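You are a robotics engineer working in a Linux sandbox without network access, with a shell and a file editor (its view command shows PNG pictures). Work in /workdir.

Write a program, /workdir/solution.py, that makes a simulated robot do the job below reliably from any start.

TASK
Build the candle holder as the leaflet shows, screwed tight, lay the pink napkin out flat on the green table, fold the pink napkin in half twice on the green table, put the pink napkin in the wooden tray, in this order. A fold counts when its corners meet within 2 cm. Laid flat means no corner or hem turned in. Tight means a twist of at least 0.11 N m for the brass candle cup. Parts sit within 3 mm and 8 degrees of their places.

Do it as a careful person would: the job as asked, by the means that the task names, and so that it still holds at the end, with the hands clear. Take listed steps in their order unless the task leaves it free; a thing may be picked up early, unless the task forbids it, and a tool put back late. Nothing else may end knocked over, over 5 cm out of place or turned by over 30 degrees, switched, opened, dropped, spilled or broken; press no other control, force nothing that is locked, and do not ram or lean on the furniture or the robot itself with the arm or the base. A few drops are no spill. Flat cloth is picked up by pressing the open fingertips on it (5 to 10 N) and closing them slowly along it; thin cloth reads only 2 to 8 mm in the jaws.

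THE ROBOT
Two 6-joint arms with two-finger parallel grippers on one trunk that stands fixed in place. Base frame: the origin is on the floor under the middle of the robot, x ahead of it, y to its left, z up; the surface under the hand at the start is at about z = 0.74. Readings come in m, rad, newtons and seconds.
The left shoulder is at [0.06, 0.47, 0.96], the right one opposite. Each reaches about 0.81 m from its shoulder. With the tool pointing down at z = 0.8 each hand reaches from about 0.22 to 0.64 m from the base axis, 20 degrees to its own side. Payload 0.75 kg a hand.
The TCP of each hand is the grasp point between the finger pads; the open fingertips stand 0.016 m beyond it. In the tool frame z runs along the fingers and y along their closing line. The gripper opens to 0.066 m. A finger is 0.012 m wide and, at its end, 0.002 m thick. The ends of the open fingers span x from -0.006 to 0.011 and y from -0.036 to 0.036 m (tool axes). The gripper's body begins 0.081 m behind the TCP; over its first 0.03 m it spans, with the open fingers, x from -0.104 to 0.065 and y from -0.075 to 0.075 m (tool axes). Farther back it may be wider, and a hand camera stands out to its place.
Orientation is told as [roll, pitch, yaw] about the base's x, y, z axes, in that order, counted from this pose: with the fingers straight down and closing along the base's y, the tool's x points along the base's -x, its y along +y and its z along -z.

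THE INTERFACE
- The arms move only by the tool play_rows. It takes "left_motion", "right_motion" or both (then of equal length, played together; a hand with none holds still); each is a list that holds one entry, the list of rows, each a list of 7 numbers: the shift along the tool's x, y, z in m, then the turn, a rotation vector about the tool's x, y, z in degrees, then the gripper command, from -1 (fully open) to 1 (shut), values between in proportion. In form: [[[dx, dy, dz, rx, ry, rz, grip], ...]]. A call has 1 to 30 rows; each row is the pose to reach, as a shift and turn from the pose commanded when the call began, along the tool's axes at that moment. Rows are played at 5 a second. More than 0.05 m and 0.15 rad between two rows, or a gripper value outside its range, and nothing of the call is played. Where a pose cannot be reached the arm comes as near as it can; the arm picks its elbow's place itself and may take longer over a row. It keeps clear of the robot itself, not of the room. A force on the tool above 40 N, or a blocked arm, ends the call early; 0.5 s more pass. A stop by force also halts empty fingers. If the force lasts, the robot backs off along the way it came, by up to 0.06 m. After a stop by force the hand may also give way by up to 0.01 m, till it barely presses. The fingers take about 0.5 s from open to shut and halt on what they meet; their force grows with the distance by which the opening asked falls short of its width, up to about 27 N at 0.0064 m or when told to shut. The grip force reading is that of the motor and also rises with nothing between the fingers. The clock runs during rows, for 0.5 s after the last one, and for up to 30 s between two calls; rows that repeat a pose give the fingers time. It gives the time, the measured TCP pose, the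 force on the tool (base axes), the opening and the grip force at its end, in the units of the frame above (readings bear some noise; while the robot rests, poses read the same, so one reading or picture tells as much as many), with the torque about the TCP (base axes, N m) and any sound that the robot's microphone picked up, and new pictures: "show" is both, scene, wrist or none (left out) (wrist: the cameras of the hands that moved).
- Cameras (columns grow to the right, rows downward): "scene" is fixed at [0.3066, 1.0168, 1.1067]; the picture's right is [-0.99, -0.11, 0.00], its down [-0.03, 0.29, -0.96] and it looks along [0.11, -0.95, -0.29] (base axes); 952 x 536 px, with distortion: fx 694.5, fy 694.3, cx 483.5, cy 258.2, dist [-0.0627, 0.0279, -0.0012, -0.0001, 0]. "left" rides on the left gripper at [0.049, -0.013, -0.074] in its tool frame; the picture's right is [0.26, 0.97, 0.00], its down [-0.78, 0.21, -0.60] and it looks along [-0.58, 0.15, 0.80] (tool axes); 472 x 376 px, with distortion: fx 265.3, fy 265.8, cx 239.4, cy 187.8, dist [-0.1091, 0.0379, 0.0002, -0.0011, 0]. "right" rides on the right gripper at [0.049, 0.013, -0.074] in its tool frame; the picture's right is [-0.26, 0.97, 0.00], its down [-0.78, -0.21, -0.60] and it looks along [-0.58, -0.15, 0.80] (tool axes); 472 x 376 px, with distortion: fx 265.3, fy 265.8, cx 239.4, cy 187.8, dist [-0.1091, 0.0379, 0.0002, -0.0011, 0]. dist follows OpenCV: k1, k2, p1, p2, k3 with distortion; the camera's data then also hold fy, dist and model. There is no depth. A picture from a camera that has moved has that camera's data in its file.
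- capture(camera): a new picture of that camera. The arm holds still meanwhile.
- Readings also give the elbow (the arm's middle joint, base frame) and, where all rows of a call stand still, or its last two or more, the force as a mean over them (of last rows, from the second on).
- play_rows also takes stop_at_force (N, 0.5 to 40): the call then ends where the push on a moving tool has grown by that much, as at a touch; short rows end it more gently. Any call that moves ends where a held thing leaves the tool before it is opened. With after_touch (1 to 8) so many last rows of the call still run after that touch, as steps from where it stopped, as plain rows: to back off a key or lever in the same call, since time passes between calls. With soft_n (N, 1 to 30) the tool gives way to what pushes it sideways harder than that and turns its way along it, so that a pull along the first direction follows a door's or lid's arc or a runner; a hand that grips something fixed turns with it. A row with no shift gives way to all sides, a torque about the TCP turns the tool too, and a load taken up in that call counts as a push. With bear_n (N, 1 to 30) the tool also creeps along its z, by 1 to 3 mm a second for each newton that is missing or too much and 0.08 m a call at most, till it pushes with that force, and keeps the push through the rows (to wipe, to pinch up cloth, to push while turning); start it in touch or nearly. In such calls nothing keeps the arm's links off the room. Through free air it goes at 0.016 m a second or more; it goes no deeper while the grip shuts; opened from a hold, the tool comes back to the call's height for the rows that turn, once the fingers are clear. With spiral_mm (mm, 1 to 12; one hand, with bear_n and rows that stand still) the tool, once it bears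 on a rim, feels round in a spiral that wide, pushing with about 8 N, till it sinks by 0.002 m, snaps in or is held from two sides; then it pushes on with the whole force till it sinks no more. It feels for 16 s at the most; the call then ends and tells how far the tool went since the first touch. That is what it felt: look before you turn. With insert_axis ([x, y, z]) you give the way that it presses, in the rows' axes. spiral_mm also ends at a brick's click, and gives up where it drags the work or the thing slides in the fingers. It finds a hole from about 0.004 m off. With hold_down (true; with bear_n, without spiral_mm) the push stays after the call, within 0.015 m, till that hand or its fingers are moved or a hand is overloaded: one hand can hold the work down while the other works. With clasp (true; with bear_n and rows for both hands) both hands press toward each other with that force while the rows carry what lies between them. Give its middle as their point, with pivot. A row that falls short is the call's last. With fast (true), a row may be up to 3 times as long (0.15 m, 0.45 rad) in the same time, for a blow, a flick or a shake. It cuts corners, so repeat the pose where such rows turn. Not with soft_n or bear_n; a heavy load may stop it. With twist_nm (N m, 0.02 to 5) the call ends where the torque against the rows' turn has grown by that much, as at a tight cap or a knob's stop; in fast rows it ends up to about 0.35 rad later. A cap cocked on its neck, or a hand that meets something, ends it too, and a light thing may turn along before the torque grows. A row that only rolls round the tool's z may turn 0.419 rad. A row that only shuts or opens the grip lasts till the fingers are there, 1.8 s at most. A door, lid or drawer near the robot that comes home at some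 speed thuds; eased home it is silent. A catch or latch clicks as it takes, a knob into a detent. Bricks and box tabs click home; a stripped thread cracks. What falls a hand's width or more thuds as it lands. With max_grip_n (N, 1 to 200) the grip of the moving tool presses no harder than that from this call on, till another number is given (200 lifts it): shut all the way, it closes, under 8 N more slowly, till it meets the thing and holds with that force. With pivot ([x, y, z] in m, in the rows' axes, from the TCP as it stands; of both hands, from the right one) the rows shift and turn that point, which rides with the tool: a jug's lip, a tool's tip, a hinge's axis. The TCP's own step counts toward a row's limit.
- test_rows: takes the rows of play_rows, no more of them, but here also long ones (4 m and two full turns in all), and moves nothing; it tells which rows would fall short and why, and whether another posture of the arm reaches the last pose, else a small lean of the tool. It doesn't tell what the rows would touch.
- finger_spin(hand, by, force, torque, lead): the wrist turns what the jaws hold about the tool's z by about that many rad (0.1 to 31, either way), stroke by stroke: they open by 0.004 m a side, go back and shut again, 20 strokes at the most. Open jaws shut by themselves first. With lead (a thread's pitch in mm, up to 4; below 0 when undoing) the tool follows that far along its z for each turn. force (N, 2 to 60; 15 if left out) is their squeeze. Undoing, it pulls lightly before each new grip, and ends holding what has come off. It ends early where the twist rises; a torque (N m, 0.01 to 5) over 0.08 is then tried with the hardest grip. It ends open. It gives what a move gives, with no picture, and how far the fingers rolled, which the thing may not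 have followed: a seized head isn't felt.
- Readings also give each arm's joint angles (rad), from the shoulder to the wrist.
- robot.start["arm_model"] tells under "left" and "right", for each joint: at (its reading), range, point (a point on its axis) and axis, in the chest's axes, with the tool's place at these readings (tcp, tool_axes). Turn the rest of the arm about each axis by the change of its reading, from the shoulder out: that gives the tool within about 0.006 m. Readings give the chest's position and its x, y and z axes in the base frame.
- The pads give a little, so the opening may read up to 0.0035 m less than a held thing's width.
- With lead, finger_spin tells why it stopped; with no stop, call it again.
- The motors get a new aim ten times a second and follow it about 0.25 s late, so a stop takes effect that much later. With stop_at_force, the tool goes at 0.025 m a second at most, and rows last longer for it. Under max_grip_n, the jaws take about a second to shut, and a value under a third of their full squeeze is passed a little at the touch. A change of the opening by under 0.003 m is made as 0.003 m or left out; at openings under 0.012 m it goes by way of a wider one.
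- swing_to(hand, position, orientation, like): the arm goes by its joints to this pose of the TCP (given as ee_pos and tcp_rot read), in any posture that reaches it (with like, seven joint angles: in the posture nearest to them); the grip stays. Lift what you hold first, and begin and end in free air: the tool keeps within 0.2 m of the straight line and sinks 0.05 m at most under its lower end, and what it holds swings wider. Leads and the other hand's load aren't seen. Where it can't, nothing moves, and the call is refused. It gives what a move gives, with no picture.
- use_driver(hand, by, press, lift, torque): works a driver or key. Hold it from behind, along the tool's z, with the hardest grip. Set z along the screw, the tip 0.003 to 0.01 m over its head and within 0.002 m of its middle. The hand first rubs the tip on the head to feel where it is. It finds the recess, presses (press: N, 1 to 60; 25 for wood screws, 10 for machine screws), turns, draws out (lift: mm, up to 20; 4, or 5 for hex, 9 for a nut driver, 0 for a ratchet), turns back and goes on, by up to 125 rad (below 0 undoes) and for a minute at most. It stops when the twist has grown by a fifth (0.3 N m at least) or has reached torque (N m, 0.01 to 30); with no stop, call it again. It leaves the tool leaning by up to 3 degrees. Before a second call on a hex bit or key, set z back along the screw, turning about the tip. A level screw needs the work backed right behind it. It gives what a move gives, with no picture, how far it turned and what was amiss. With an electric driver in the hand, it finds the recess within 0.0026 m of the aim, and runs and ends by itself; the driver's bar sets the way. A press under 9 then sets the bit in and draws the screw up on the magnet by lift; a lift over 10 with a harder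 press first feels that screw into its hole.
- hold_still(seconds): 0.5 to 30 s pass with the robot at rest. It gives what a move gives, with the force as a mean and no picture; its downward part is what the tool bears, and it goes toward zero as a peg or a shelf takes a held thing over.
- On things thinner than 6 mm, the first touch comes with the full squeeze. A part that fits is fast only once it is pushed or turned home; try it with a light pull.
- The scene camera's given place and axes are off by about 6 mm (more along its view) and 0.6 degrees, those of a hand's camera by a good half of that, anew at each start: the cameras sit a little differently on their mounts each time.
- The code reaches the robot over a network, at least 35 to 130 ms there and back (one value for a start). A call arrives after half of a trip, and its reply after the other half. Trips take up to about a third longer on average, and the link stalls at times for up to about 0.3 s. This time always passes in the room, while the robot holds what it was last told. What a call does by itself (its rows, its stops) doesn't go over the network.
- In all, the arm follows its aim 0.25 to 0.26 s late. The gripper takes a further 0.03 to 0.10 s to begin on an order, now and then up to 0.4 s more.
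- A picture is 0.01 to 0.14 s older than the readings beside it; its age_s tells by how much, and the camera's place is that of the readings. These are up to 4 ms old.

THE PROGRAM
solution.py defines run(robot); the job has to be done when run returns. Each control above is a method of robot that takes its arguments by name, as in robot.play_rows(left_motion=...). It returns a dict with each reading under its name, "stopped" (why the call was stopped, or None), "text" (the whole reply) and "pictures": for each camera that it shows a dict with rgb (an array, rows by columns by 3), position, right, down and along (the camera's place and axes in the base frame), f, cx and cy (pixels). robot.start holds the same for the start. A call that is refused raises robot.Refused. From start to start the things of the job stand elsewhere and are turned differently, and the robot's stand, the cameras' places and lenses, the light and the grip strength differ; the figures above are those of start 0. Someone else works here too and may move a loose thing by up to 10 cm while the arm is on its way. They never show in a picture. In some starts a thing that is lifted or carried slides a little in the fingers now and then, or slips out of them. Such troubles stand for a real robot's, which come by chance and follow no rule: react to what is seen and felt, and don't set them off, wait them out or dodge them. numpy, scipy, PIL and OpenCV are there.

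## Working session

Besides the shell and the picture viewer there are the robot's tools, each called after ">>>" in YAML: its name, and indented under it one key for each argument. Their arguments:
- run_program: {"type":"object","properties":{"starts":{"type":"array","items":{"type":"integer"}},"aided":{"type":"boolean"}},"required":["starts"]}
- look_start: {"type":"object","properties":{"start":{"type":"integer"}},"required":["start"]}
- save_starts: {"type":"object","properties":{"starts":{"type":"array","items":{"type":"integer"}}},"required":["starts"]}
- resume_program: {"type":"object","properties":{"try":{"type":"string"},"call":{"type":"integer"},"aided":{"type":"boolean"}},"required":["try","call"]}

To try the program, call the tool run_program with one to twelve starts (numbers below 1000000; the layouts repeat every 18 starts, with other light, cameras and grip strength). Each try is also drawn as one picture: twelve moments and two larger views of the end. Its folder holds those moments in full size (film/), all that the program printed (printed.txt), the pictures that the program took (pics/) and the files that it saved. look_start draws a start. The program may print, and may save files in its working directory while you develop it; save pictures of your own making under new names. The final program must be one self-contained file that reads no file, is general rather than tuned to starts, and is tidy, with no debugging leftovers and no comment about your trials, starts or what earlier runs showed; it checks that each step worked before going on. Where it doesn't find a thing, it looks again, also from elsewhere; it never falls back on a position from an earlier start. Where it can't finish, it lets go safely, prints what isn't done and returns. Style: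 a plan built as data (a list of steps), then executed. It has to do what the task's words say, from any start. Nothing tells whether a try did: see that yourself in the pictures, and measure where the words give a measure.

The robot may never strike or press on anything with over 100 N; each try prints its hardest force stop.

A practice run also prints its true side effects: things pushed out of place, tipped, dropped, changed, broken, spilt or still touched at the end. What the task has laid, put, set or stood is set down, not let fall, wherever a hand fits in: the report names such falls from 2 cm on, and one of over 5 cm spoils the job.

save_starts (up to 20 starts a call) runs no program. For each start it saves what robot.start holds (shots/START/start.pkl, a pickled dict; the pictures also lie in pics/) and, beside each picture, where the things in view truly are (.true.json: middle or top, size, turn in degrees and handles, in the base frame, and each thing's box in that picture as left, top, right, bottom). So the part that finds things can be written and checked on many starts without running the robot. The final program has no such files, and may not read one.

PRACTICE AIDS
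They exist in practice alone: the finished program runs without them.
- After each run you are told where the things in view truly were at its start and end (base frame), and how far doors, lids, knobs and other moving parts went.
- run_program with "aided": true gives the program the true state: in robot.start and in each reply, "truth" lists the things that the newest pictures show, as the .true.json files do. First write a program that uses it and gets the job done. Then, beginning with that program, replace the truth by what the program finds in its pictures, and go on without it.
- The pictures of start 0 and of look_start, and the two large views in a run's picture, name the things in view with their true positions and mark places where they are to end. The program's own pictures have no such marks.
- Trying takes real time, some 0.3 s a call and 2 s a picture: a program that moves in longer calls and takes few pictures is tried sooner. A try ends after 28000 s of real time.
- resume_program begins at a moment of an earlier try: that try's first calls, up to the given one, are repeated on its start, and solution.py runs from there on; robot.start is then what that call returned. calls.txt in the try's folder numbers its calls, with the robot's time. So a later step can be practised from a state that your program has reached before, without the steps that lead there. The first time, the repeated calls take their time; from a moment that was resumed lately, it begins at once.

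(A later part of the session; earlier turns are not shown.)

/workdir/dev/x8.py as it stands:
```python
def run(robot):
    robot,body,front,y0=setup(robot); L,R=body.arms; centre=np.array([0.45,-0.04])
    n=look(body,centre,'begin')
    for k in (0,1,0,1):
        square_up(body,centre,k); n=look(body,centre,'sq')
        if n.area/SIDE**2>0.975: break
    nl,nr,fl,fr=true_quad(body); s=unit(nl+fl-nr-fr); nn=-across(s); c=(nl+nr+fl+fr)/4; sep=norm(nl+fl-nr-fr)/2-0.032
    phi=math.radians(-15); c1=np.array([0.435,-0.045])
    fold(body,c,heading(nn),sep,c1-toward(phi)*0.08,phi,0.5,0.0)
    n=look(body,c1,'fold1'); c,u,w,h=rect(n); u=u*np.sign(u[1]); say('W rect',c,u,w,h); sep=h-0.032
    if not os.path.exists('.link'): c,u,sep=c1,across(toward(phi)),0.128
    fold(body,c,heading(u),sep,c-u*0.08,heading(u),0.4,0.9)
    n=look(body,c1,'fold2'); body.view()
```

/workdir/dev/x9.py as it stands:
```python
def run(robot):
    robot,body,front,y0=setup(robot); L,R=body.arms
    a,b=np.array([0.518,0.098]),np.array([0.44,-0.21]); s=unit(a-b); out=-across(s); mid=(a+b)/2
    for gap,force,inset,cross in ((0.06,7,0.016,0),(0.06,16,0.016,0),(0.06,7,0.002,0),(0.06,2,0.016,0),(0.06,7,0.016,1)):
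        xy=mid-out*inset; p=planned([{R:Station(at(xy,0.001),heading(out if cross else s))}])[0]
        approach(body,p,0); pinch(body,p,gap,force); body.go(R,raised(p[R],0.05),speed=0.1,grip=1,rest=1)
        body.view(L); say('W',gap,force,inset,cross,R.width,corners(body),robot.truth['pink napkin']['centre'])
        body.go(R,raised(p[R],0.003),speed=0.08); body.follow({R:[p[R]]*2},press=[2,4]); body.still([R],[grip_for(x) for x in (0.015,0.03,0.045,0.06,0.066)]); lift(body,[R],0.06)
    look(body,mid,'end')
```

View /workdir/v/a.png

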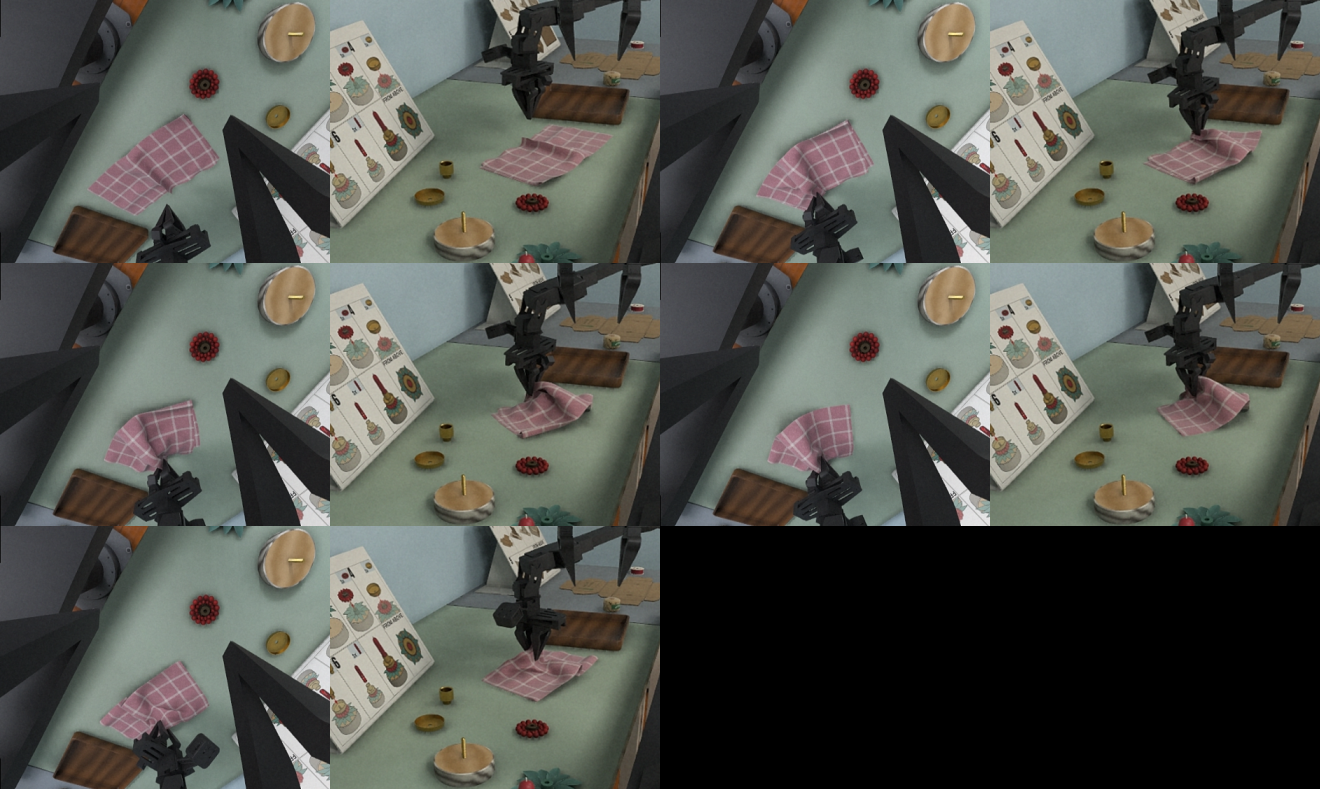

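```bash
cd /workdir; wc -l src/*.py dev/cl.py dev/x7.py dev/x8.py dev/x9.py dev/c3.py dev/devtools.py; cat src/10_geometry.py
```

```text
  118 src/10_geometry.py
  354 src/20_robot.py
   73 src/25_planning.py
  240 src/30_calibration.py
   96 src/40_seeing.py
   78 src/60_napkin_seeing.py
  131 dev/cl.py
   25 dev/x7.py
   13 dev/x8.py
    9 dev/x9.py
   85 dev/c3.py
   77 dev/devtools.py
 1299 total
import itertools
import math

import cv2
import numpy as np

TABLE_Z = 0.74          # height of the table top
TIP = 0.016             # the fingertips stand this far beyond the TCP
OPENING = 0.066         # widest gap of the fingers
DOWN = np.diag([-1.0, 1.0, -1.0])
UP = np.array([0.0, 0.0, 1.0])


class Failed(Exception):
    """A step could not be done."""


# --------------------------------------------------------------------------------------------
# Geometry
# --------------------------------------------------------------------------------------------

def norm(v):
    return float(np.linalg.norm(v))


def unit(v):
    return np.asarray(v, float) / np.maximum(np.linalg.norm(v, axis=-1, keepdims=True), 1e-12)


def dot(a, b):
    return (a * b).sum(-1)


def turn(vector):
    """Rotation matrix of a rotation vector."""
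    return cv2.Rodrigues(np.array(vector, float))[0]


def turn_of(matrix):
    """Rotation vector of a rotation matrix."""
    skew = np.array([matrix[2, 1] - matrix[1, 2], matrix[0, 2] - matrix[2, 0], matrix[1, 0] - matrix[0, 1]]) / 2
    cosine = (np.trace(matrix) - 1) / 2
    if cosine < -0.99:
        return cv2.Rodrigues(np.array(matrix))[0].ravel()
    return unit(skew) * math.atan2(norm(skew), cosine)


def wrap(angle):
    return (angle + math.pi) % (2 * math.pi) - math.pi


def heading(v):
    return math.atan2(v[1], v[0])


def toward(angle):
    return np.array([math.cos(angle), math.sin(angle)])


def across(v):
    """The plane vector turned a quarter turn to the left."""
    return np.array([-v[1], v[0]])


def at(xy, height=0.0):
    """The point at this height over the table."""
    return np.array([xy[0], xy[1], TABLE_Z + height])


def attitude(yaw, lean=0.0):
    """Tool orientation: fingers down, closing across the heading yaw, their tips leaning out along it."""
    return turn(UP * yaw) @ turn([0, -lean, 0]) @ DOWN


def yaw_of(rot):
    return heading(rot[:2, 1]) - math.pi / 2


def between(a, b, share):
    """The pose a share of the way from pose a to pose b."""
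    return a[0] + share * (b[0] - a[0]), turn(share * turn_of(b[1] @ a[1].T)) @ a[1]


class Box:
    """A box, or an array of like boxes: the middle, the axes as columns, and the half sizes along them."""

    def __init__(self, middle, axes, half):
        self.middle, self.axes, self.half = np.array(middle, float), np.array(axes, float), np.array(half, float)

    def gap(self, other):
        """The widest slab that fits between the two boxes; below zero where they overlap."""
        own, others = np.broadcast_arrays(self.axes, other.axes)
        a, b = np.swapaxes(own, -1, -2), np.swapaxes(others, -1, -2)
        mixed = np.cross(a[..., None, :], b[..., None, :, :]).reshape(*a.shape[:-2], 9, 3)
        normals = np.concatenate([a, b, mixed], -2)
        lengths = np.linalg.norm(normals, axis=-1)
        gaps = (np.abs(normals @ (other.middle - self.middle)[..., None])[..., 0]
                - np.abs(normals @ own) @ self.half - np.abs(normals @ others) @ other.half)
        return np.where(lengths > 1e-3, gaps / np.maximum(lengths, 1e-3), -1).max(-1)


def hand_box(pose):
    """The gripper's body and wrist, with the TCP at this pose or these poses."""
    return Box(pose[0] + pose[1] @ [-0.0195, 0, -0.135], pose[1], [0.0845, 0.075, 0.06])


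STAND = Box((-0.1, 0, 0.81), np.eye(3), (0.28, 0.7, 0.03))     # the slab that carries the arms


def raised(pose, height):
    return pose[0] + UP * height, pose[1]


def tipped(tip, rot):
    """The pose that puts the middle of the fingertips at tip."""
    return tip - rot @ [0.003, 0, TIP], rot
```

```bash
cd /workdir; cat src/20_robot.py
```

```text
# --------------------------------------------------------------------------------------------
# Arms and cameras
# --------------------------------------------------------------------------------------------

class Arm:
    """One arm: its kinematics, the errors of its readings, and its last state."""

    JOINTS = [0, 1, 3, 4, 5, 6]
    UPPER_ARM = 0.306
    FOREARM = 0.3
    HAND = 0.2          # from the wrist to the TCP
    REACH = 0.588       # from the shoulder to the wrist, a little short of a stretched elbow
    SAG = np.array([0, 0.04, 0.023, 0.035, 0.05, 0])                    # rad a joint gives per metre of the hand's lever
    GIVE = np.array([0.007, 0.0038, 0.0029, 0.012, 0.012, 0])           # rad a joint gives per N m
    STICK = np.array([0.0032, 0.0090, 0.0068, 0.001, 0.001, 0.004])     # rad a joint trails its command, for friction

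    def __init__(self, name, start):
        model = start["arm_model"][name]
        self.name = name
        self.side = 1 if name == "left" else -1
        self.base = np.array(start["chest position"])
        self.axes = np.array([unit(model["axis"][j]) for j in self.JOINTS])
        self.points = np.array(model["point"])[self.JOINTS]
        self.zero = np.array(model["at"])[self.JOINTS]
        self.limits = np.array(model["range"])[self.JOINTS]
        self.tcp = np.array(model["tcp"])
        left, _, right = np.linalg.svd(np.array(model["tool_axes"]).T)
        self.tool = left @ right
        self.shoulder = self.base + self.points[1]
        self.offsets = np.zeros(6)      # true joint angles less their readings
        self.shift = np.zeros(3)        # what the whole arm stands off its told place
        self.mount = np.zeros(6)        # the camera's shift on its mount and its turn about the fingertips
        self.table = np.zeros(3)        # the table's colour in the camera
        self.lead = np.zeros(6)         # how far each joint's command is ahead of it
        self.load = np.zeros(6)         # and how much farther, to press the tool down
        self.read(start)
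        self.aim = self.q
        self.grip = grip_for(self.width)
        self.resync()

    def chain(self, q):
        """Joint axes, points on them, and the tool's position and orientation at these angles."""
        rot, pos, axes, points = np.eye(3), self.base, [], []
        for axis, point, angle in zip(self.axes, self.points, q - self.zero):
            axes.append(rot @ axis)
            points.append(rot @ point + pos)
            rot = rot @ turn(axis * angle)
            pos = points[-1] - rot @ point
        return np.array(axes), np.array(points), rot @ self.tcp + pos, rot @ self.tool

    def solve(self, pos, rot, q):
        """Joint angles near q that put the tool at this pose, or as near to it as they get."""
        for _ in range(40):
            axes, points, now_pos, now_rot = self.chain(q)
            miss = np.r_[pos - now_pos, turn_of(rot @ now_rot.T)]
            if np.abs(miss).max() < 2e-6:
                break
            jacobian = np.c_[np.cross(axes, now_pos - points), axes].T
            step = np.linalg.solve(jacobian.T @ jacobian + 1e-5 * np.eye(6), jacobian.T @ miss)
            q = q + step * min(1.0, 0.3 / max(np.abs(step).max(), 1e-9))
            q[2] = max(q[2], self.limits[2, 0] + 0.1)
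        return q

    def read(self, reply):
        roll, pitch, yaw = reply[self.name + "_tcp_rot"]
        rot = turn([0, 0, yaw]) @ turn([0, pitch, 0]) @ turn([roll, 0, 0]) @ DOWN
        self.reading = (np.array(reply[self.name + "_ee_pos"]), rot)
        self.q = self.solve(*self.reading, np.array(reply[self.name + "_joint angles"])[self.JOINTS])
        self.width = reply[self.name + "_width"]
        self.force = np.array(reply.get(self.name + "_mean force", reply[self.name + "_force"]))
        self.torque = np.array(reply[self.name + "_torque"])

    def sag(self, q):
        axes, points, tcp, tool = self.chain(q)
        return self.SAG * np.cross(axes, tcp - 0.09 * tool[:, 2] - points)[:, 2]

    def resync(self):
        """Reckon the commanded orientation, along whose axes rows are told, from the reading."""
        self.commanded = self.chain(self.q + self.sag(self.q))[3]

    @property
    def pose(self):
        """Where the tool truly is."""
        pos, rot = self.chain(self.q + self.offsets)[2:]
        return pos + self.shift, rot

    @property
    def pos(self):
        return self.pose[0]

    @property
    def rot(self):
        return self.pose[1]

    @property
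    def tip(self):
        pos, rot = self.pose
        return pos + TIP * rot[:, 2]

    def forearm(self, wrist):
        """The elbow's axis and the forearm's direction, with the wrist at this place or these places."""
        line = wrist - self.shoulder - self.shift
        far = np.linalg.norm(line, axis=-1, keepdims=True)
        hinge = unit(np.cross(UP, line))
        bend = np.arccos(np.clip((self.FOREARM ** 2 + far ** 2 - self.UPPER_ARM ** 2) / (2 * self.FOREARM * far), -1, 1))
        return hinge, (np.cos(bend) * line + np.sin(bend) * np.cross(hinge, line)) / far

    def wrist(self, pos, rot):
        """The wrist's place, the forearm's roll and the wrist's pitch and roll, for a pose or for poses."""
        closing, pointing = rot[..., 1], rot[..., 2]
        place = pos - self.HAND * pointing
        hinge, forearm = self.forearm(place)
        axis = np.cross(forearm, pointing)
        angles = [np.arctan2(dot(np.cross(hinge, axis), forearm), dot(hinge, axis)),
                  np.arctan2(np.linalg.norm(axis, axis=-1), dot(forearm, pointing)),
                  np.arctan2(dot(np.cross(axis, closing), pointing), dot(axis, closing))]
        return np.concatenate([place, np.stack(angles, -1)], -1)

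    def pose_of(self, wrist):
        """The pose that belongs to a wrist's place and angles."""
        hinge, forearm = self.forearm(wrist[:3])
        axis = turn(forearm * wrist[3]) @ hinge
        pointing = turn(axis * wrist[4]) @ forearm
        closing = turn(pointing * wrist[5]) @ axis
        return wrist[:3] + self.HAND * pointing, np.stack([np.cross(closing, pointing), closing, pointing], 1)

    def glide(self, a, b, share):
        """The pose a share of the way from a to b, with the wrist on a straight line and its joints turning evenly."""
        return self.pose_of((1 - share) * self.wrist(*a) + share * self.wrist(*b))

    def reaches(self, pos, rot):
        """Whether a pose is in reach and clear of the stand, with the wrist neither straight nor near a stop."""
        wrist = self.wrist(pos, rot)
        far = np.linalg.norm(wrist[..., :3] - self.shoulder - self.shift, axis=-1)
        clear = ((pos[..., 0] > 0.225) | (pos[..., 2] > 0.9)) & (hand_box((pos, rot)).gap(STAND) > 0)
        return (clear & (far > 0.22) & (far < self.REACH) & (np.abs(wrist[..., 3]) < 1.45)
                & (wrist[..., 4] > 0.3) & (wrist[..., 4] < 2.0) & (np.abs(wrist[..., 5]) < 2.9))

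    def follows(self, *path):
        """Whether every pose along these straight legs is in reach, with no wrist roll past its stop."""
        poses = [between(a, b, share) for a, b in zip(path, path[1:]) for share in np.linspace(0, 1, 7)]
        return (all(self.reaches(*pose) for pose in poses)
                and np.abs(np.diff([self.wrist(*pose)[5] for pose in poses])).max() < 2)

    def bearing(self, xy):
        return heading(np.asarray(xy)[:2] - self.shoulder[:2])

    def leaning(self, tip, yaw, most=0.8):
        """The most upright pose that puts the fingertips at tip with this yaw, or None."""
        for lean in np.arange(0, most + 0.001, 0.025):
            rot = attitude(yaw, lean)
            if self.reaches(tip - TIP * rot[:, 2], rot):
                return tip - TIP * rot[:, 2], rot
        return None

    def reaching(self, tip, rot, most=1.25):
        """The pose with the fingertips at tip that is tilted least from rot, outward, to be in reach; or None."""
        hinge = np.r_[-across(toward(self.bearing(tip))), 0]
        for tilt in np.arange(0, most + 0.001, 0.025):
            tilted = turn(hinge * tilt) @ rot
            if self.reaches(tip - TIP * tilted[:, 2], tilted):
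                return tip - TIP * tilted[:, 2], tilted
        return None

    def rows(self, poses, grips, presses):
        """The rows that lead through these true poses with these downward forces.

        Each joint is led by what its friction holds back and by what it gives under the force.
        """
        q, lead, rows = self.q, self.lead, []
        start = self.chain(q + self.sag(q) + lead + self.load)[2:]
        turned_at = q + self.load
        for pose, grip, press in zip(poses, grips, presses):
            q = self.solve(pose[0] - self.shift, pose[1], q + self.offsets) - self.offsets
            axes, points, tcp, tool = self.chain(q)
            self.load = -press * self.GIVE * np.cross(axes, tcp + TIP * tool[:, 2] - points)[:, 2]
            moves = np.abs(q + self.load - turned_at) > 0.0012
            lead = np.where(moves, self.STICK * np.sign(q + self.load - turned_at), lead)
            turned_at = np.where(moves, q + self.load, turned_at)
            pos, rot = self.chain(q + self.sag(q) + lead + self.load)[2:]
            shift = self.commanded.T @ (pos - start[0])
            swing = self.commanded.T @ turn_of(rot @ start[1].T)
            rows.append([*shift, *np.degrees(swing), grip])
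        self.aim = q + lead
        return rows


def halved(rows):
    """The arms' rows, with one more put in wherever a step would be too long."""
    table = np.array(list(rows.values()))
    steps = np.diff(table[..., :6], axis=1, prepend=0)
    long = ((np.linalg.norm(steps[..., :3], axis=2) > 0.049) | (np.linalg.norm(steps[..., 3:], axis=2) > 8.4)).any(0)
    middles = table - np.pad(steps, ((0, 0), (0, 0), (0, 1))) / 2
    return dict(zip(rows, np.insert(table, np.flatnonzero(long), middles[:, long], axis=1)))


def grip_for(width):
    """The gripper command for this gap."""
    return float(np.clip(1 - 2 * width / OPENING, -1, 1))


class View:
    """A picture with its camera. The place of a hand's camera follows that arm's calibration."""

    def __init__(self, picture, arm=None):
        self.rgb = np.ascontiguousarray(picture["rgb"])
        self.size = np.array(self.rgb.shape[1::-1])
        self.matrix = np.array([[picture["f"], 0, picture["cx"]],
                                [0, picture.get("fy", picture["f"]), picture["cy"]], [0, 0, 1.0]])
        self.dist = np.array(picture.get("dist", np.zeros(5)), float)
        left, _, right = np.linalg.svd(np.stack([picture[k] for k in ("right", "down", "along")], 1))
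        self.told = (np.array(picture["position"], float), left @ right)
        self.arm = arm
        if arm:
            self.joints = arm.chain(arm.q)
            self.width = arm.width
        self.place()

    def placed(self, offsets, mount):
        """The camera's pose, given these errors of the joints and of its mount."""
        axes, points, tcp, tool = self.joints
        tip, twist = tcp + TIP * tool[:, 2], turn(tool @ mount[3:])
        pos, rot = tip + twist @ (self.told[0] - tip) + tool @ mount[:3], twist @ self.told[1]
        for j in range(5, -1, -1):
            swing = turn(axes[j] * offsets[j])
            pos, rot = points[j] + swing @ (pos - points[j]), swing @ rot
        return pos + self.arm.shift, rot

    def place(self):
        arm = self.arm
        self.pos, self.rot = self.placed(arm.offsets, arm.mount) if arm else self.told

    def project(self, points):
        """Pixels of base-frame points; far outside the picture for what the camera cannot see."""
        local = (np.asarray(points, float) - self.pos) @ self.rot
        flat = local[..., :2] / np.maximum(local[..., 2:], 1e-6)
        x, y = flat[..., 0], flat[..., 1]
        r2 = np.minimum(x * x + y * y, 4.0)
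        k1, k2, p1, p2, k3 = self.dist
        gain = 1 + r2 * (k1 + r2 * (k2 + r2 * k3))
        u = x * gain + 2 * p1 * x * y + p2 * (r2 + 2 * x * x)
        v = y * gain + p1 * (r2 + 2 * y * y) + 2 * p2 * x * y
        pixels = np.stack([u, v], -1) * np.diag(self.matrix)[:2] + self.matrix[:2, 2]
        return np.where(r2[..., None] < 4.0, pixels, -1e4)

    def local_rays(self, pixels):
        pixels = np.asarray(pixels, float)
        flat = cv2.undistortPoints(pixels.reshape(-1, 1, 2), self.matrix, self.dist)[:, 0]
        rays = np.c_[flat, np.ones(len(flat))]
        return (rays / np.linalg.norm(rays, axis=1, keepdims=True)).reshape(*pixels.shape[:-1], 3)

    def rays(self, pixels):
        return self.local_rays(pixels) @ self.rot.T

    def ground(self, pixels, height=0.0):
        """Where the rays of these pixels meet the level at this height over the table."""
        rays = self.rays(pixels)
        return self.pos + rays * ((TABLE_Z + height - self.pos[2]) / np.minimum(rays[..., 2:], -1e-3))

    def sample(self, image, points):
        """Values of an image of this view at the pixels of a 2-D array of points."""
        pixels = self.project(points).astype(np.float32)
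        return cv2.remap(image, pixels[..., 0], pixels[..., 1], cv2.INTER_LINEAR)


class Body:
    """The robot's two arms, moved in true base-frame poses."""

    def __init__(self, robot):
        self.robot = robot
        self.left, self.right = self.arms = [Arm(name, robot.start) for name in ("left", "right")]
        self.reply = robot.start

    def take(self, reply):
        self.reply = reply
        for arm in self.arms:
            arm.read(reply)
        return reply

    def view(self, arm=None):
        """A new picture from an arm's camera, or from the scene camera."""
        name = arm.name if arm else "scene"
        return View(self.robot.capture(camera=name)["pictures"][name], arm)

    def play(self, rows, **options):
        """Play rows, given for each arm; tells why the call was stopped, or None."""
        motions = {arm.name + "_motion": [np.array(own, float).tolist()] for arm, own in rows.items()}
        stopped = self.take(self.robot.play_rows(**motions, **options))["stopped"]
        for arm, own in rows.items():
            swing = np.radians(own[-1][3:6])
            arm.grip = own[-1][6]
            arm.commanded = arm.commanded @ turn(swing)
            if stopped and norm(swing) > 0.02:
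                arm.resync()
        return stopped

    def follow(self, poses, grip=None, press=0.0, **options):
        """Move arms together through their poses, one a row. Grip and press are numbers, or lists by row."""
        total = len(next(iter(poses.values())))
        size = math.ceil(total / math.ceil(total / 24))
        for first in range(0, total, size):
            part = slice(first, first + size)
            rows = {arm: arm.rows(own[part], np.resize(arm.grip if grip is None else grip, total)[part],
                                  np.resize(press, total)[part]) for arm, own in poses.items()}
            stopped = self.play(halved(rows), **options)
            for arm in poses:
                arm.lead = np.zeros(6) if stopped else np.clip(arm.aim - arm.q, -arm.STICK, arm.STICK)
            if stopped:
                return stopped
        return None

    def move(self, paths, speed=0.2, rest=0, **options):
        """Move arms together along straight legs through their lists of poses, equal in number."""
        poses = {arm: [] for arm in paths}
        last = {arm: arm.pose for arm in paths}
        for leg in zip(*paths.values()):
            goal = dict(zip(paths, leg))
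            count = max(max(norm(goal[arm][0] - last[arm][0]) * 5 / speed,
                            norm(turn_of(goal[arm][1] @ last[arm][1].T)) / 0.11) for arm in paths)
            count = max(1, math.ceil(count))
            for arm in paths:
                poses[arm] += [between(last[arm], goal[arm], (k + 1) / count) for k in range(count)]
            last = goal
        return self.follow({arm: own + own[-1:] * rest for arm, own in poses.items()}, **options)

    def travel(self, goals, speed=0.25, **options):
        """Move arms through free air to their poses, however far their wrists have to turn."""
        starts = {arm: arm.pose for arm in goals}
        shares = np.linspace(0, 1, 9)
        paths = {arm: [arm.glide(starts[arm], goals[arm], share) for share in shares] for arm in goals}
        step = max(max(norm(b[0] - a[0]) * 5 / speed, norm(turn_of(b[1] @ a[1].T)) / 0.135)
                   for path in paths.values() for a, b in zip(path, path[1:]))
        count = max(1, math.ceil(8 * step))
        return self.follow({arm: [arm.glide(starts[arm], goals[arm], (k + 1) / count) for k in range(count)]
                            for arm in goals}, **options)

    def go(self, arm, *path, **options):
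        return self.move({arm: path}, **options)

    def still(self, arms, grips, **options):
        """Rows that only work the fingers."""
        return self.play({arm: [[0, 0, 0, 0, 0, 0, grip] for grip in grips] for arm in arms}, **options)

    def settle(self, goals, within=0.001, tries=4):
        """Bring arms to their poses against the friction of their joints."""
        for _ in range(tries):
            off = {arm: [pose] for arm, pose in goals.items()
                   if norm(pose[0] - arm.pos) > within or norm(turn_of(pose[1] @ arm.rot.T)) > 12 * within}
            if not off:
                return True
            self.move(off, speed=0.1)
        return False
```

```bash
cd /workdir; cat src/25_planning.py src/40_seeing.py src/60_napkin_seeing.py
```

```text
# --------------------------------------------------------------------------------------------
# Planning how the hands hold cloth
# --------------------------------------------------------------------------------------------

LEANS = np.arange(-1.2, 1.21, 0.1)


class Station:
    """A place for the fingertips, with their closing line level along a heading or tilted toward it.

    The hand is free to lean about that line, and to tilt by up to slack more or less.
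    """

    def __init__(self, tip, closing, tilt=0.0, slack=0.0):
        self.tip, self.closing, self.tilt, self.slack = np.array(tip, float), closing, tilt, slack

    def choices(self, arm, flip, obstacles):
        """Costs, positions and orientations of the poses open to an arm, with its hand either way round."""
        tilts = np.arange(-self.slack, self.slack + 0.01, 0.15)
        tilts -= tilts[np.abs(tilts).argmin()]
        hinge = np.r_[-across(toward(self.closing)), 0]
        leaned = np.array([attitude(self.closing + flip * math.pi / 2, lean) for lean in LEANS])
        rot = (np.array([turn(hinge * (self.tilt + tilt)) for tilt in tilts])[:, None] @ leaned).reshape(-1, 3, 3)
        pos = tipped(self.tip, rot)[0]
        cost = np.add.outer(1.5 * tilts ** 2, LEANS ** 2).ravel() + 0.03 * arm.wrist(pos, rot)[:, 5] ** 2
        good = arm.reaches(pos, rot)
        for box in obstacles:
            good &= hand_box((pos, rot)).gap(box) > 0.005
        return cost[good], pos[good], rot[good]


def cheapest_apart(choices):
    """The cost and the poses of the cheapest pick, one for each arm, that keeps the hands apart; or None."""
    if min(len(own[0]) for own in choices) == 0:
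        return None
    costs = choices[0][0] if len(choices) == 1 else np.add.outer(choices[0][0], choices[1][0])
    order = np.argsort(costs, None)
    for first in range(0, len(order), 300):
        picks = np.unravel_index(order[first:first + 300], costs.shape)
        poses = [(own[1][pick], own[2][pick]) for own, pick in zip(choices, picks)]
        apart = np.flatnonzero(hand_box(poses[0]).gap(hand_box(poses[1])) > 0.02) if len(poses) == 2 else [0]
        if len(apart):
            return costs.flat[order[first + apart[0]]], [(pos[apart[0]], rot[apart[0]]) for pos, rot in poses]
    return None


def plan_hands(stations, obstacles=()):
    """Poses for a list of {arm: Station}: their cost and a list of {arm: pose}, or infinity and None."""
    arms = list(stations[0])
    choices = {(arm, flip): [own[arm].choices(arm, flip, obstacles) for own in stations] for arm in arms for flip in (1, -1)}
    best = math.inf, None
    for flips in itertools.product((1, -1), repeat=len(arms)):
        picks = list(itertools.takewhile(bool, map(cheapest_apart, zip(*[choices[key] for key in zip(arms, flips)]))))
        if len(picks) < len(stations):
            continue
        rolls = [[arm.wrist(*pose)[5] for arm, pose in zip(arms, poses)] for _, poses in picks]
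        cost = np.mean([cost for cost, _ in picks])
        if np.abs(np.diff(rolls, axis=0)).max(initial=0) < 2 and cost < best[0]:
            best = cost, [dict(zip(arms, poses)) for _, poses in picks]
    return best


def abreast(body, middle, angle, span, height, tilt=0.0, slack=0.0):
    """Stations for both hands, side by side across a heading and closing along it."""
    return {arm: Station(at(middle + across(toward(angle)) * arm.side * span / 2, height), angle, tilt, slack)
            for arm in body.arms}


def legs(poses):
    """A list of {arm: pose} as {arm: list of poses}."""
    return {arm: [own[arm] for own in poses] for arm in poses[0]}


# --------------------------------------------------------------------------------------------
# Seeing: colours, and the table top from above
# --------------------------------------------------------------------------------------------

def log_colour(rgb):
    """Red over green, blue over green and brightness, as logarithms."""
    logs = np.log(cv2.GaussianBlur(rgb.astype(np.float32), (0, 0), 0.6) + 4)
    return np.stack([logs[..., 0] - logs[..., 1], logs[..., 2] - logs[..., 1], logs.mean(2)], -1)


def table_colour(views):
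    """The log colour of the green table, as the camera of these views renders it."""
    modes = []
    for view in views:
        colours = log_colour(view.rgb)[~finger_mask(view, 4)]
        colours = colours[(colours[:, :2].sum(1) < -0.04) & (colours[:, 2] > np.percentile(colours[:, 2], 30))]
        if len(colours) > 5000:
            counts, reds, blues = np.histogram2d(colours[:, 0], colours[:, 1], 100, [[-0.5, 0.5]] * 2)
            i, j = np.unravel_index(cv2.GaussianBlur(counts, (0, 0), 1.5).argmax(), counts.shape)
            near = np.linalg.norm(colours[:, :2] - [reds[i] + 0.005, blues[j] + 0.005], axis=1) < 0.04
            modes.append(np.median(colours[near], 0))
    if not modes:
        raise Failed("the green table is not in view")
    return np.median(modes, 0).astype(np.float32)


def tint_of(view):
    """The view's log colours less those of the table."""
    return log_colour(view.rgb) - view.arm.table


def near_colour(tint, first, last, within):
    """Which pixels lie within this distance of the stretch of hues from first to last."""
    line = np.subtract(last, first)
    share = np.clip((tint[..., :2] - first) @ line / max(line @ line, 1e-9), 0, 1)
    return np.linalg.norm(tint[..., :2] - first - share[..., None] * line, axis=-1) < within


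def is_table(tint):
    return near_colour(tint, (0, 0), (0.02, 0), 0.07) & (tint[..., 2] > -0.9)


def is_pink(tint):
    return near_colour(tint, (0.38, 0.16), (0.5, 0.19), 0.065)


def is_cloth(tint):
    return near_colour(tint, (0.15, 0.07), (0.52, 0.19), 0.075) & (tint[..., 0] > 0.095) & (tint[..., 2] > -1.2)


def disc(radius):
    return cv2.getStructuringElement(cv2.MORPH_ELLIPSE, (2 * radius + 1,) * 2)


def grown(mask, radius):
    """The mask grown by this many pixels, or shrunk if they are below zero."""
    return (cv2.dilate if radius > 0 else cv2.erode)(mask.astype(np.uint8), disc(abs(radius))) > 0


class Map:
    """A square of a level over the table as seen from above; rows run along x and columns along y."""

    def __init__(self, views, centre, half, height=0.001, step=0.001):
        self.step, self.origin = step, np.asarray(centre)[:2] - half
        count = round(2 * half / step)
        self.xy = self.origin + step * np.stack(np.mgrid[:count, :count], -1)
        points = np.dstack([self.xy, np.full((count, count), TABLE_Z + height)])
        self.tints = np.array([view.sample(tint_of(view), points) for view in views])
        self.seen = np.array([view.sample((~finger_mask(view, 4)).astype(np.float32), points) > 0.99 for view in views])
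        sharpness = np.array([(view.pos[2] - TABLE_Z) / np.linalg.norm(points - view.pos, axis=-1) ** 3 for view in views])
        self.best = (sharpness * self.seen).argmax(0)
        self.tint = np.take_along_axis(self.tints, self.best[None, ..., None], 0)[0]
        self.known = self.seen.any(0)

    def anywhere(self, test):
        """The pixels that pass a colour test in at least one view."""
        return (test(self.tints) & self.seen).any(0)

    def read(self, image, xy):
        """Values of an image of this map at an array of places."""
        pixels = (np.asarray(xy) - self.origin)[..., ::-1] / self.step
        values = pick(np.asarray(image, np.float32), pixels.reshape(1, -1, 2))
        return values.reshape(pixels.shape[:-1] + np.shape(image)[2:])

    def outline(self, mask):
        """The places along the rim of the mask's largest patch, counterclockwise, one step apart."""
        contours = cv2.findContours(mask.astype(np.uint8), cv2.RETR_EXTERNAL, cv2.CHAIN_APPROX_NONE)[0]
        rim = self.origin + self.step * max(contours, key=cv2.contourArea)[:, 0, ::-1]
        if cv2.contourArea(rim.astype(np.float32), True) < 0:
            rim = rim[::-1]
        rim = sum(np.roll(rim, k, 0) for k in range(-2, 3)) / 5
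        rim = np.r_[rim, rim[:1]]
        way = np.r_[0, np.cumsum(np.linalg.norm(np.diff(rim, axis=0), axis=1))]
        return np.stack([np.interp(np.arange(0, way[-1], self.step), way, rim[:, k]) for k in (0, 1)], 1)


# --------------------------------------------------------------------------------------------
# Seeing the napkin
# --------------------------------------------------------------------------------------------

SIDE = 0.32             # of the napkin
CHECK = 0.04            # the spacing of its white lines


class Corner:
    """A corner of the napkin's outline, with the directions of its two sides: the second lies left of the first."""

    def __init__(self, xy, first, second, index):
        self.xy, self.first, self.second, self.index = xy, first, second, index
        self.score = 0.0

    @property
    def inward(self):
        return unit(self.first + self.second)


class Napkin:
    """The napkin as it lies, from views of the hands' cameras."""

    def __init__(self, views, centre, half=0.3):
        self.map = top = Map(views, centre, half)
        pink = grown(grown(top.anywhere(is_pink), -2), 9)
        mask = grown(grown(pink & top.anywhere(is_cloth), 3), -3) & ~top.anywhere(is_table)
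        mask = grown(grown(mask, -2), 2)
        if mask.sum() < 3000:
            raise Failed("the napkin is not in view")
        self.rim = top.outline(mask)
        self.mask = np.zeros(mask.shape, np.uint8)
        cv2.fillPoly(self.mask, [np.round((self.rim - top.origin)[:, ::-1] / top.step).astype(np.int32)], 1)
        self.area = self.mask.sum() * top.step ** 2
        self.centre = top.xy[self.mask > 0].mean(0)
        self.whole = top.read(grown(top.known, -3), self.rim).mean() > 0.99
        self.depth = cv2.distanceTransform(self.mask, cv2.DIST_L2, 5) * top.step
        self.corners = self.find_corners()

    def find_corners(self):
        """The sharp turns of the outline, scored by how much they look like a true corner lying flat."""
        rim, corners = self.rim, []
        ahead, behind = np.roll(rim, -18, 0) - rim, rim - np.roll(rim, 18, 0)
        bend = wrap(np.arctan2(ahead[:, 1], ahead[:, 0]) - np.arctan2(behind[:, 1], behind[:, 0]))
        peak = bend >= np.max([np.roll(bend, k) for k in range(-12, 13)], 0)
        for index in np.flatnonzero(peak & (bend > 0.7)):
            lines = []
            for way in (1, -1):
                points = rim[(index + way * np.arange(5, 34)) % len(rim)]
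                direction = np.linalg.svd(points - points.mean(0), full_matrices=False)[2][0]
                lines.append((points.mean(0), direction * np.sign(direction @ (points[-1] - points[0]))))
            (a, first), (b, second) = lines
            xy = rim[index]
            if across(first) @ second > 0.6:
                xy = a + first * np.linalg.solve(np.c_[first, -second], b - a)[0]
            corner = Corner(xy if norm(xy - rim[index]) < 0.01 else rim[index], first, second, index)
            corner.score = self.likeness(corner) * math.exp(-(first @ second / 0.4) ** 2)
            corners.append(corner)
        return sorted(corners, key=lambda corner: -corner.score)

    def likeness(self, corner):
        """How well the white lines near a corner run along both of its sides, as they do at a hem."""
        steps = np.arange(0.002, 0.056, 0.002)
        u, v = np.meshgrid(steps, steps, indexing="ij")
        places = corner.xy + u[..., None] * corner.first + v[..., None] * corner.second
        best = 0.0
        for tint, seen in zip(self.map.tints, self.map.seen):
            if self.map.read(seen, places).mean() < 0.97:
                continue
            white = -np.clip(self.map.read(tint[..., 0], places), 0.15, 0.55)
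            lines = [np.exp(-(((steps - shift + CHECK / 2) % CHECK - CHECK / 2) / 0.0035) ** 2)
                     for shift in np.arange(-0.002, 0.008, 0.002)]
            for a in lines:
                for b in lines:
                    best = max(best, np.corrcoef(np.maximum.outer(a, b).ravel(), white.ravel())[0, 1])
        return best
```

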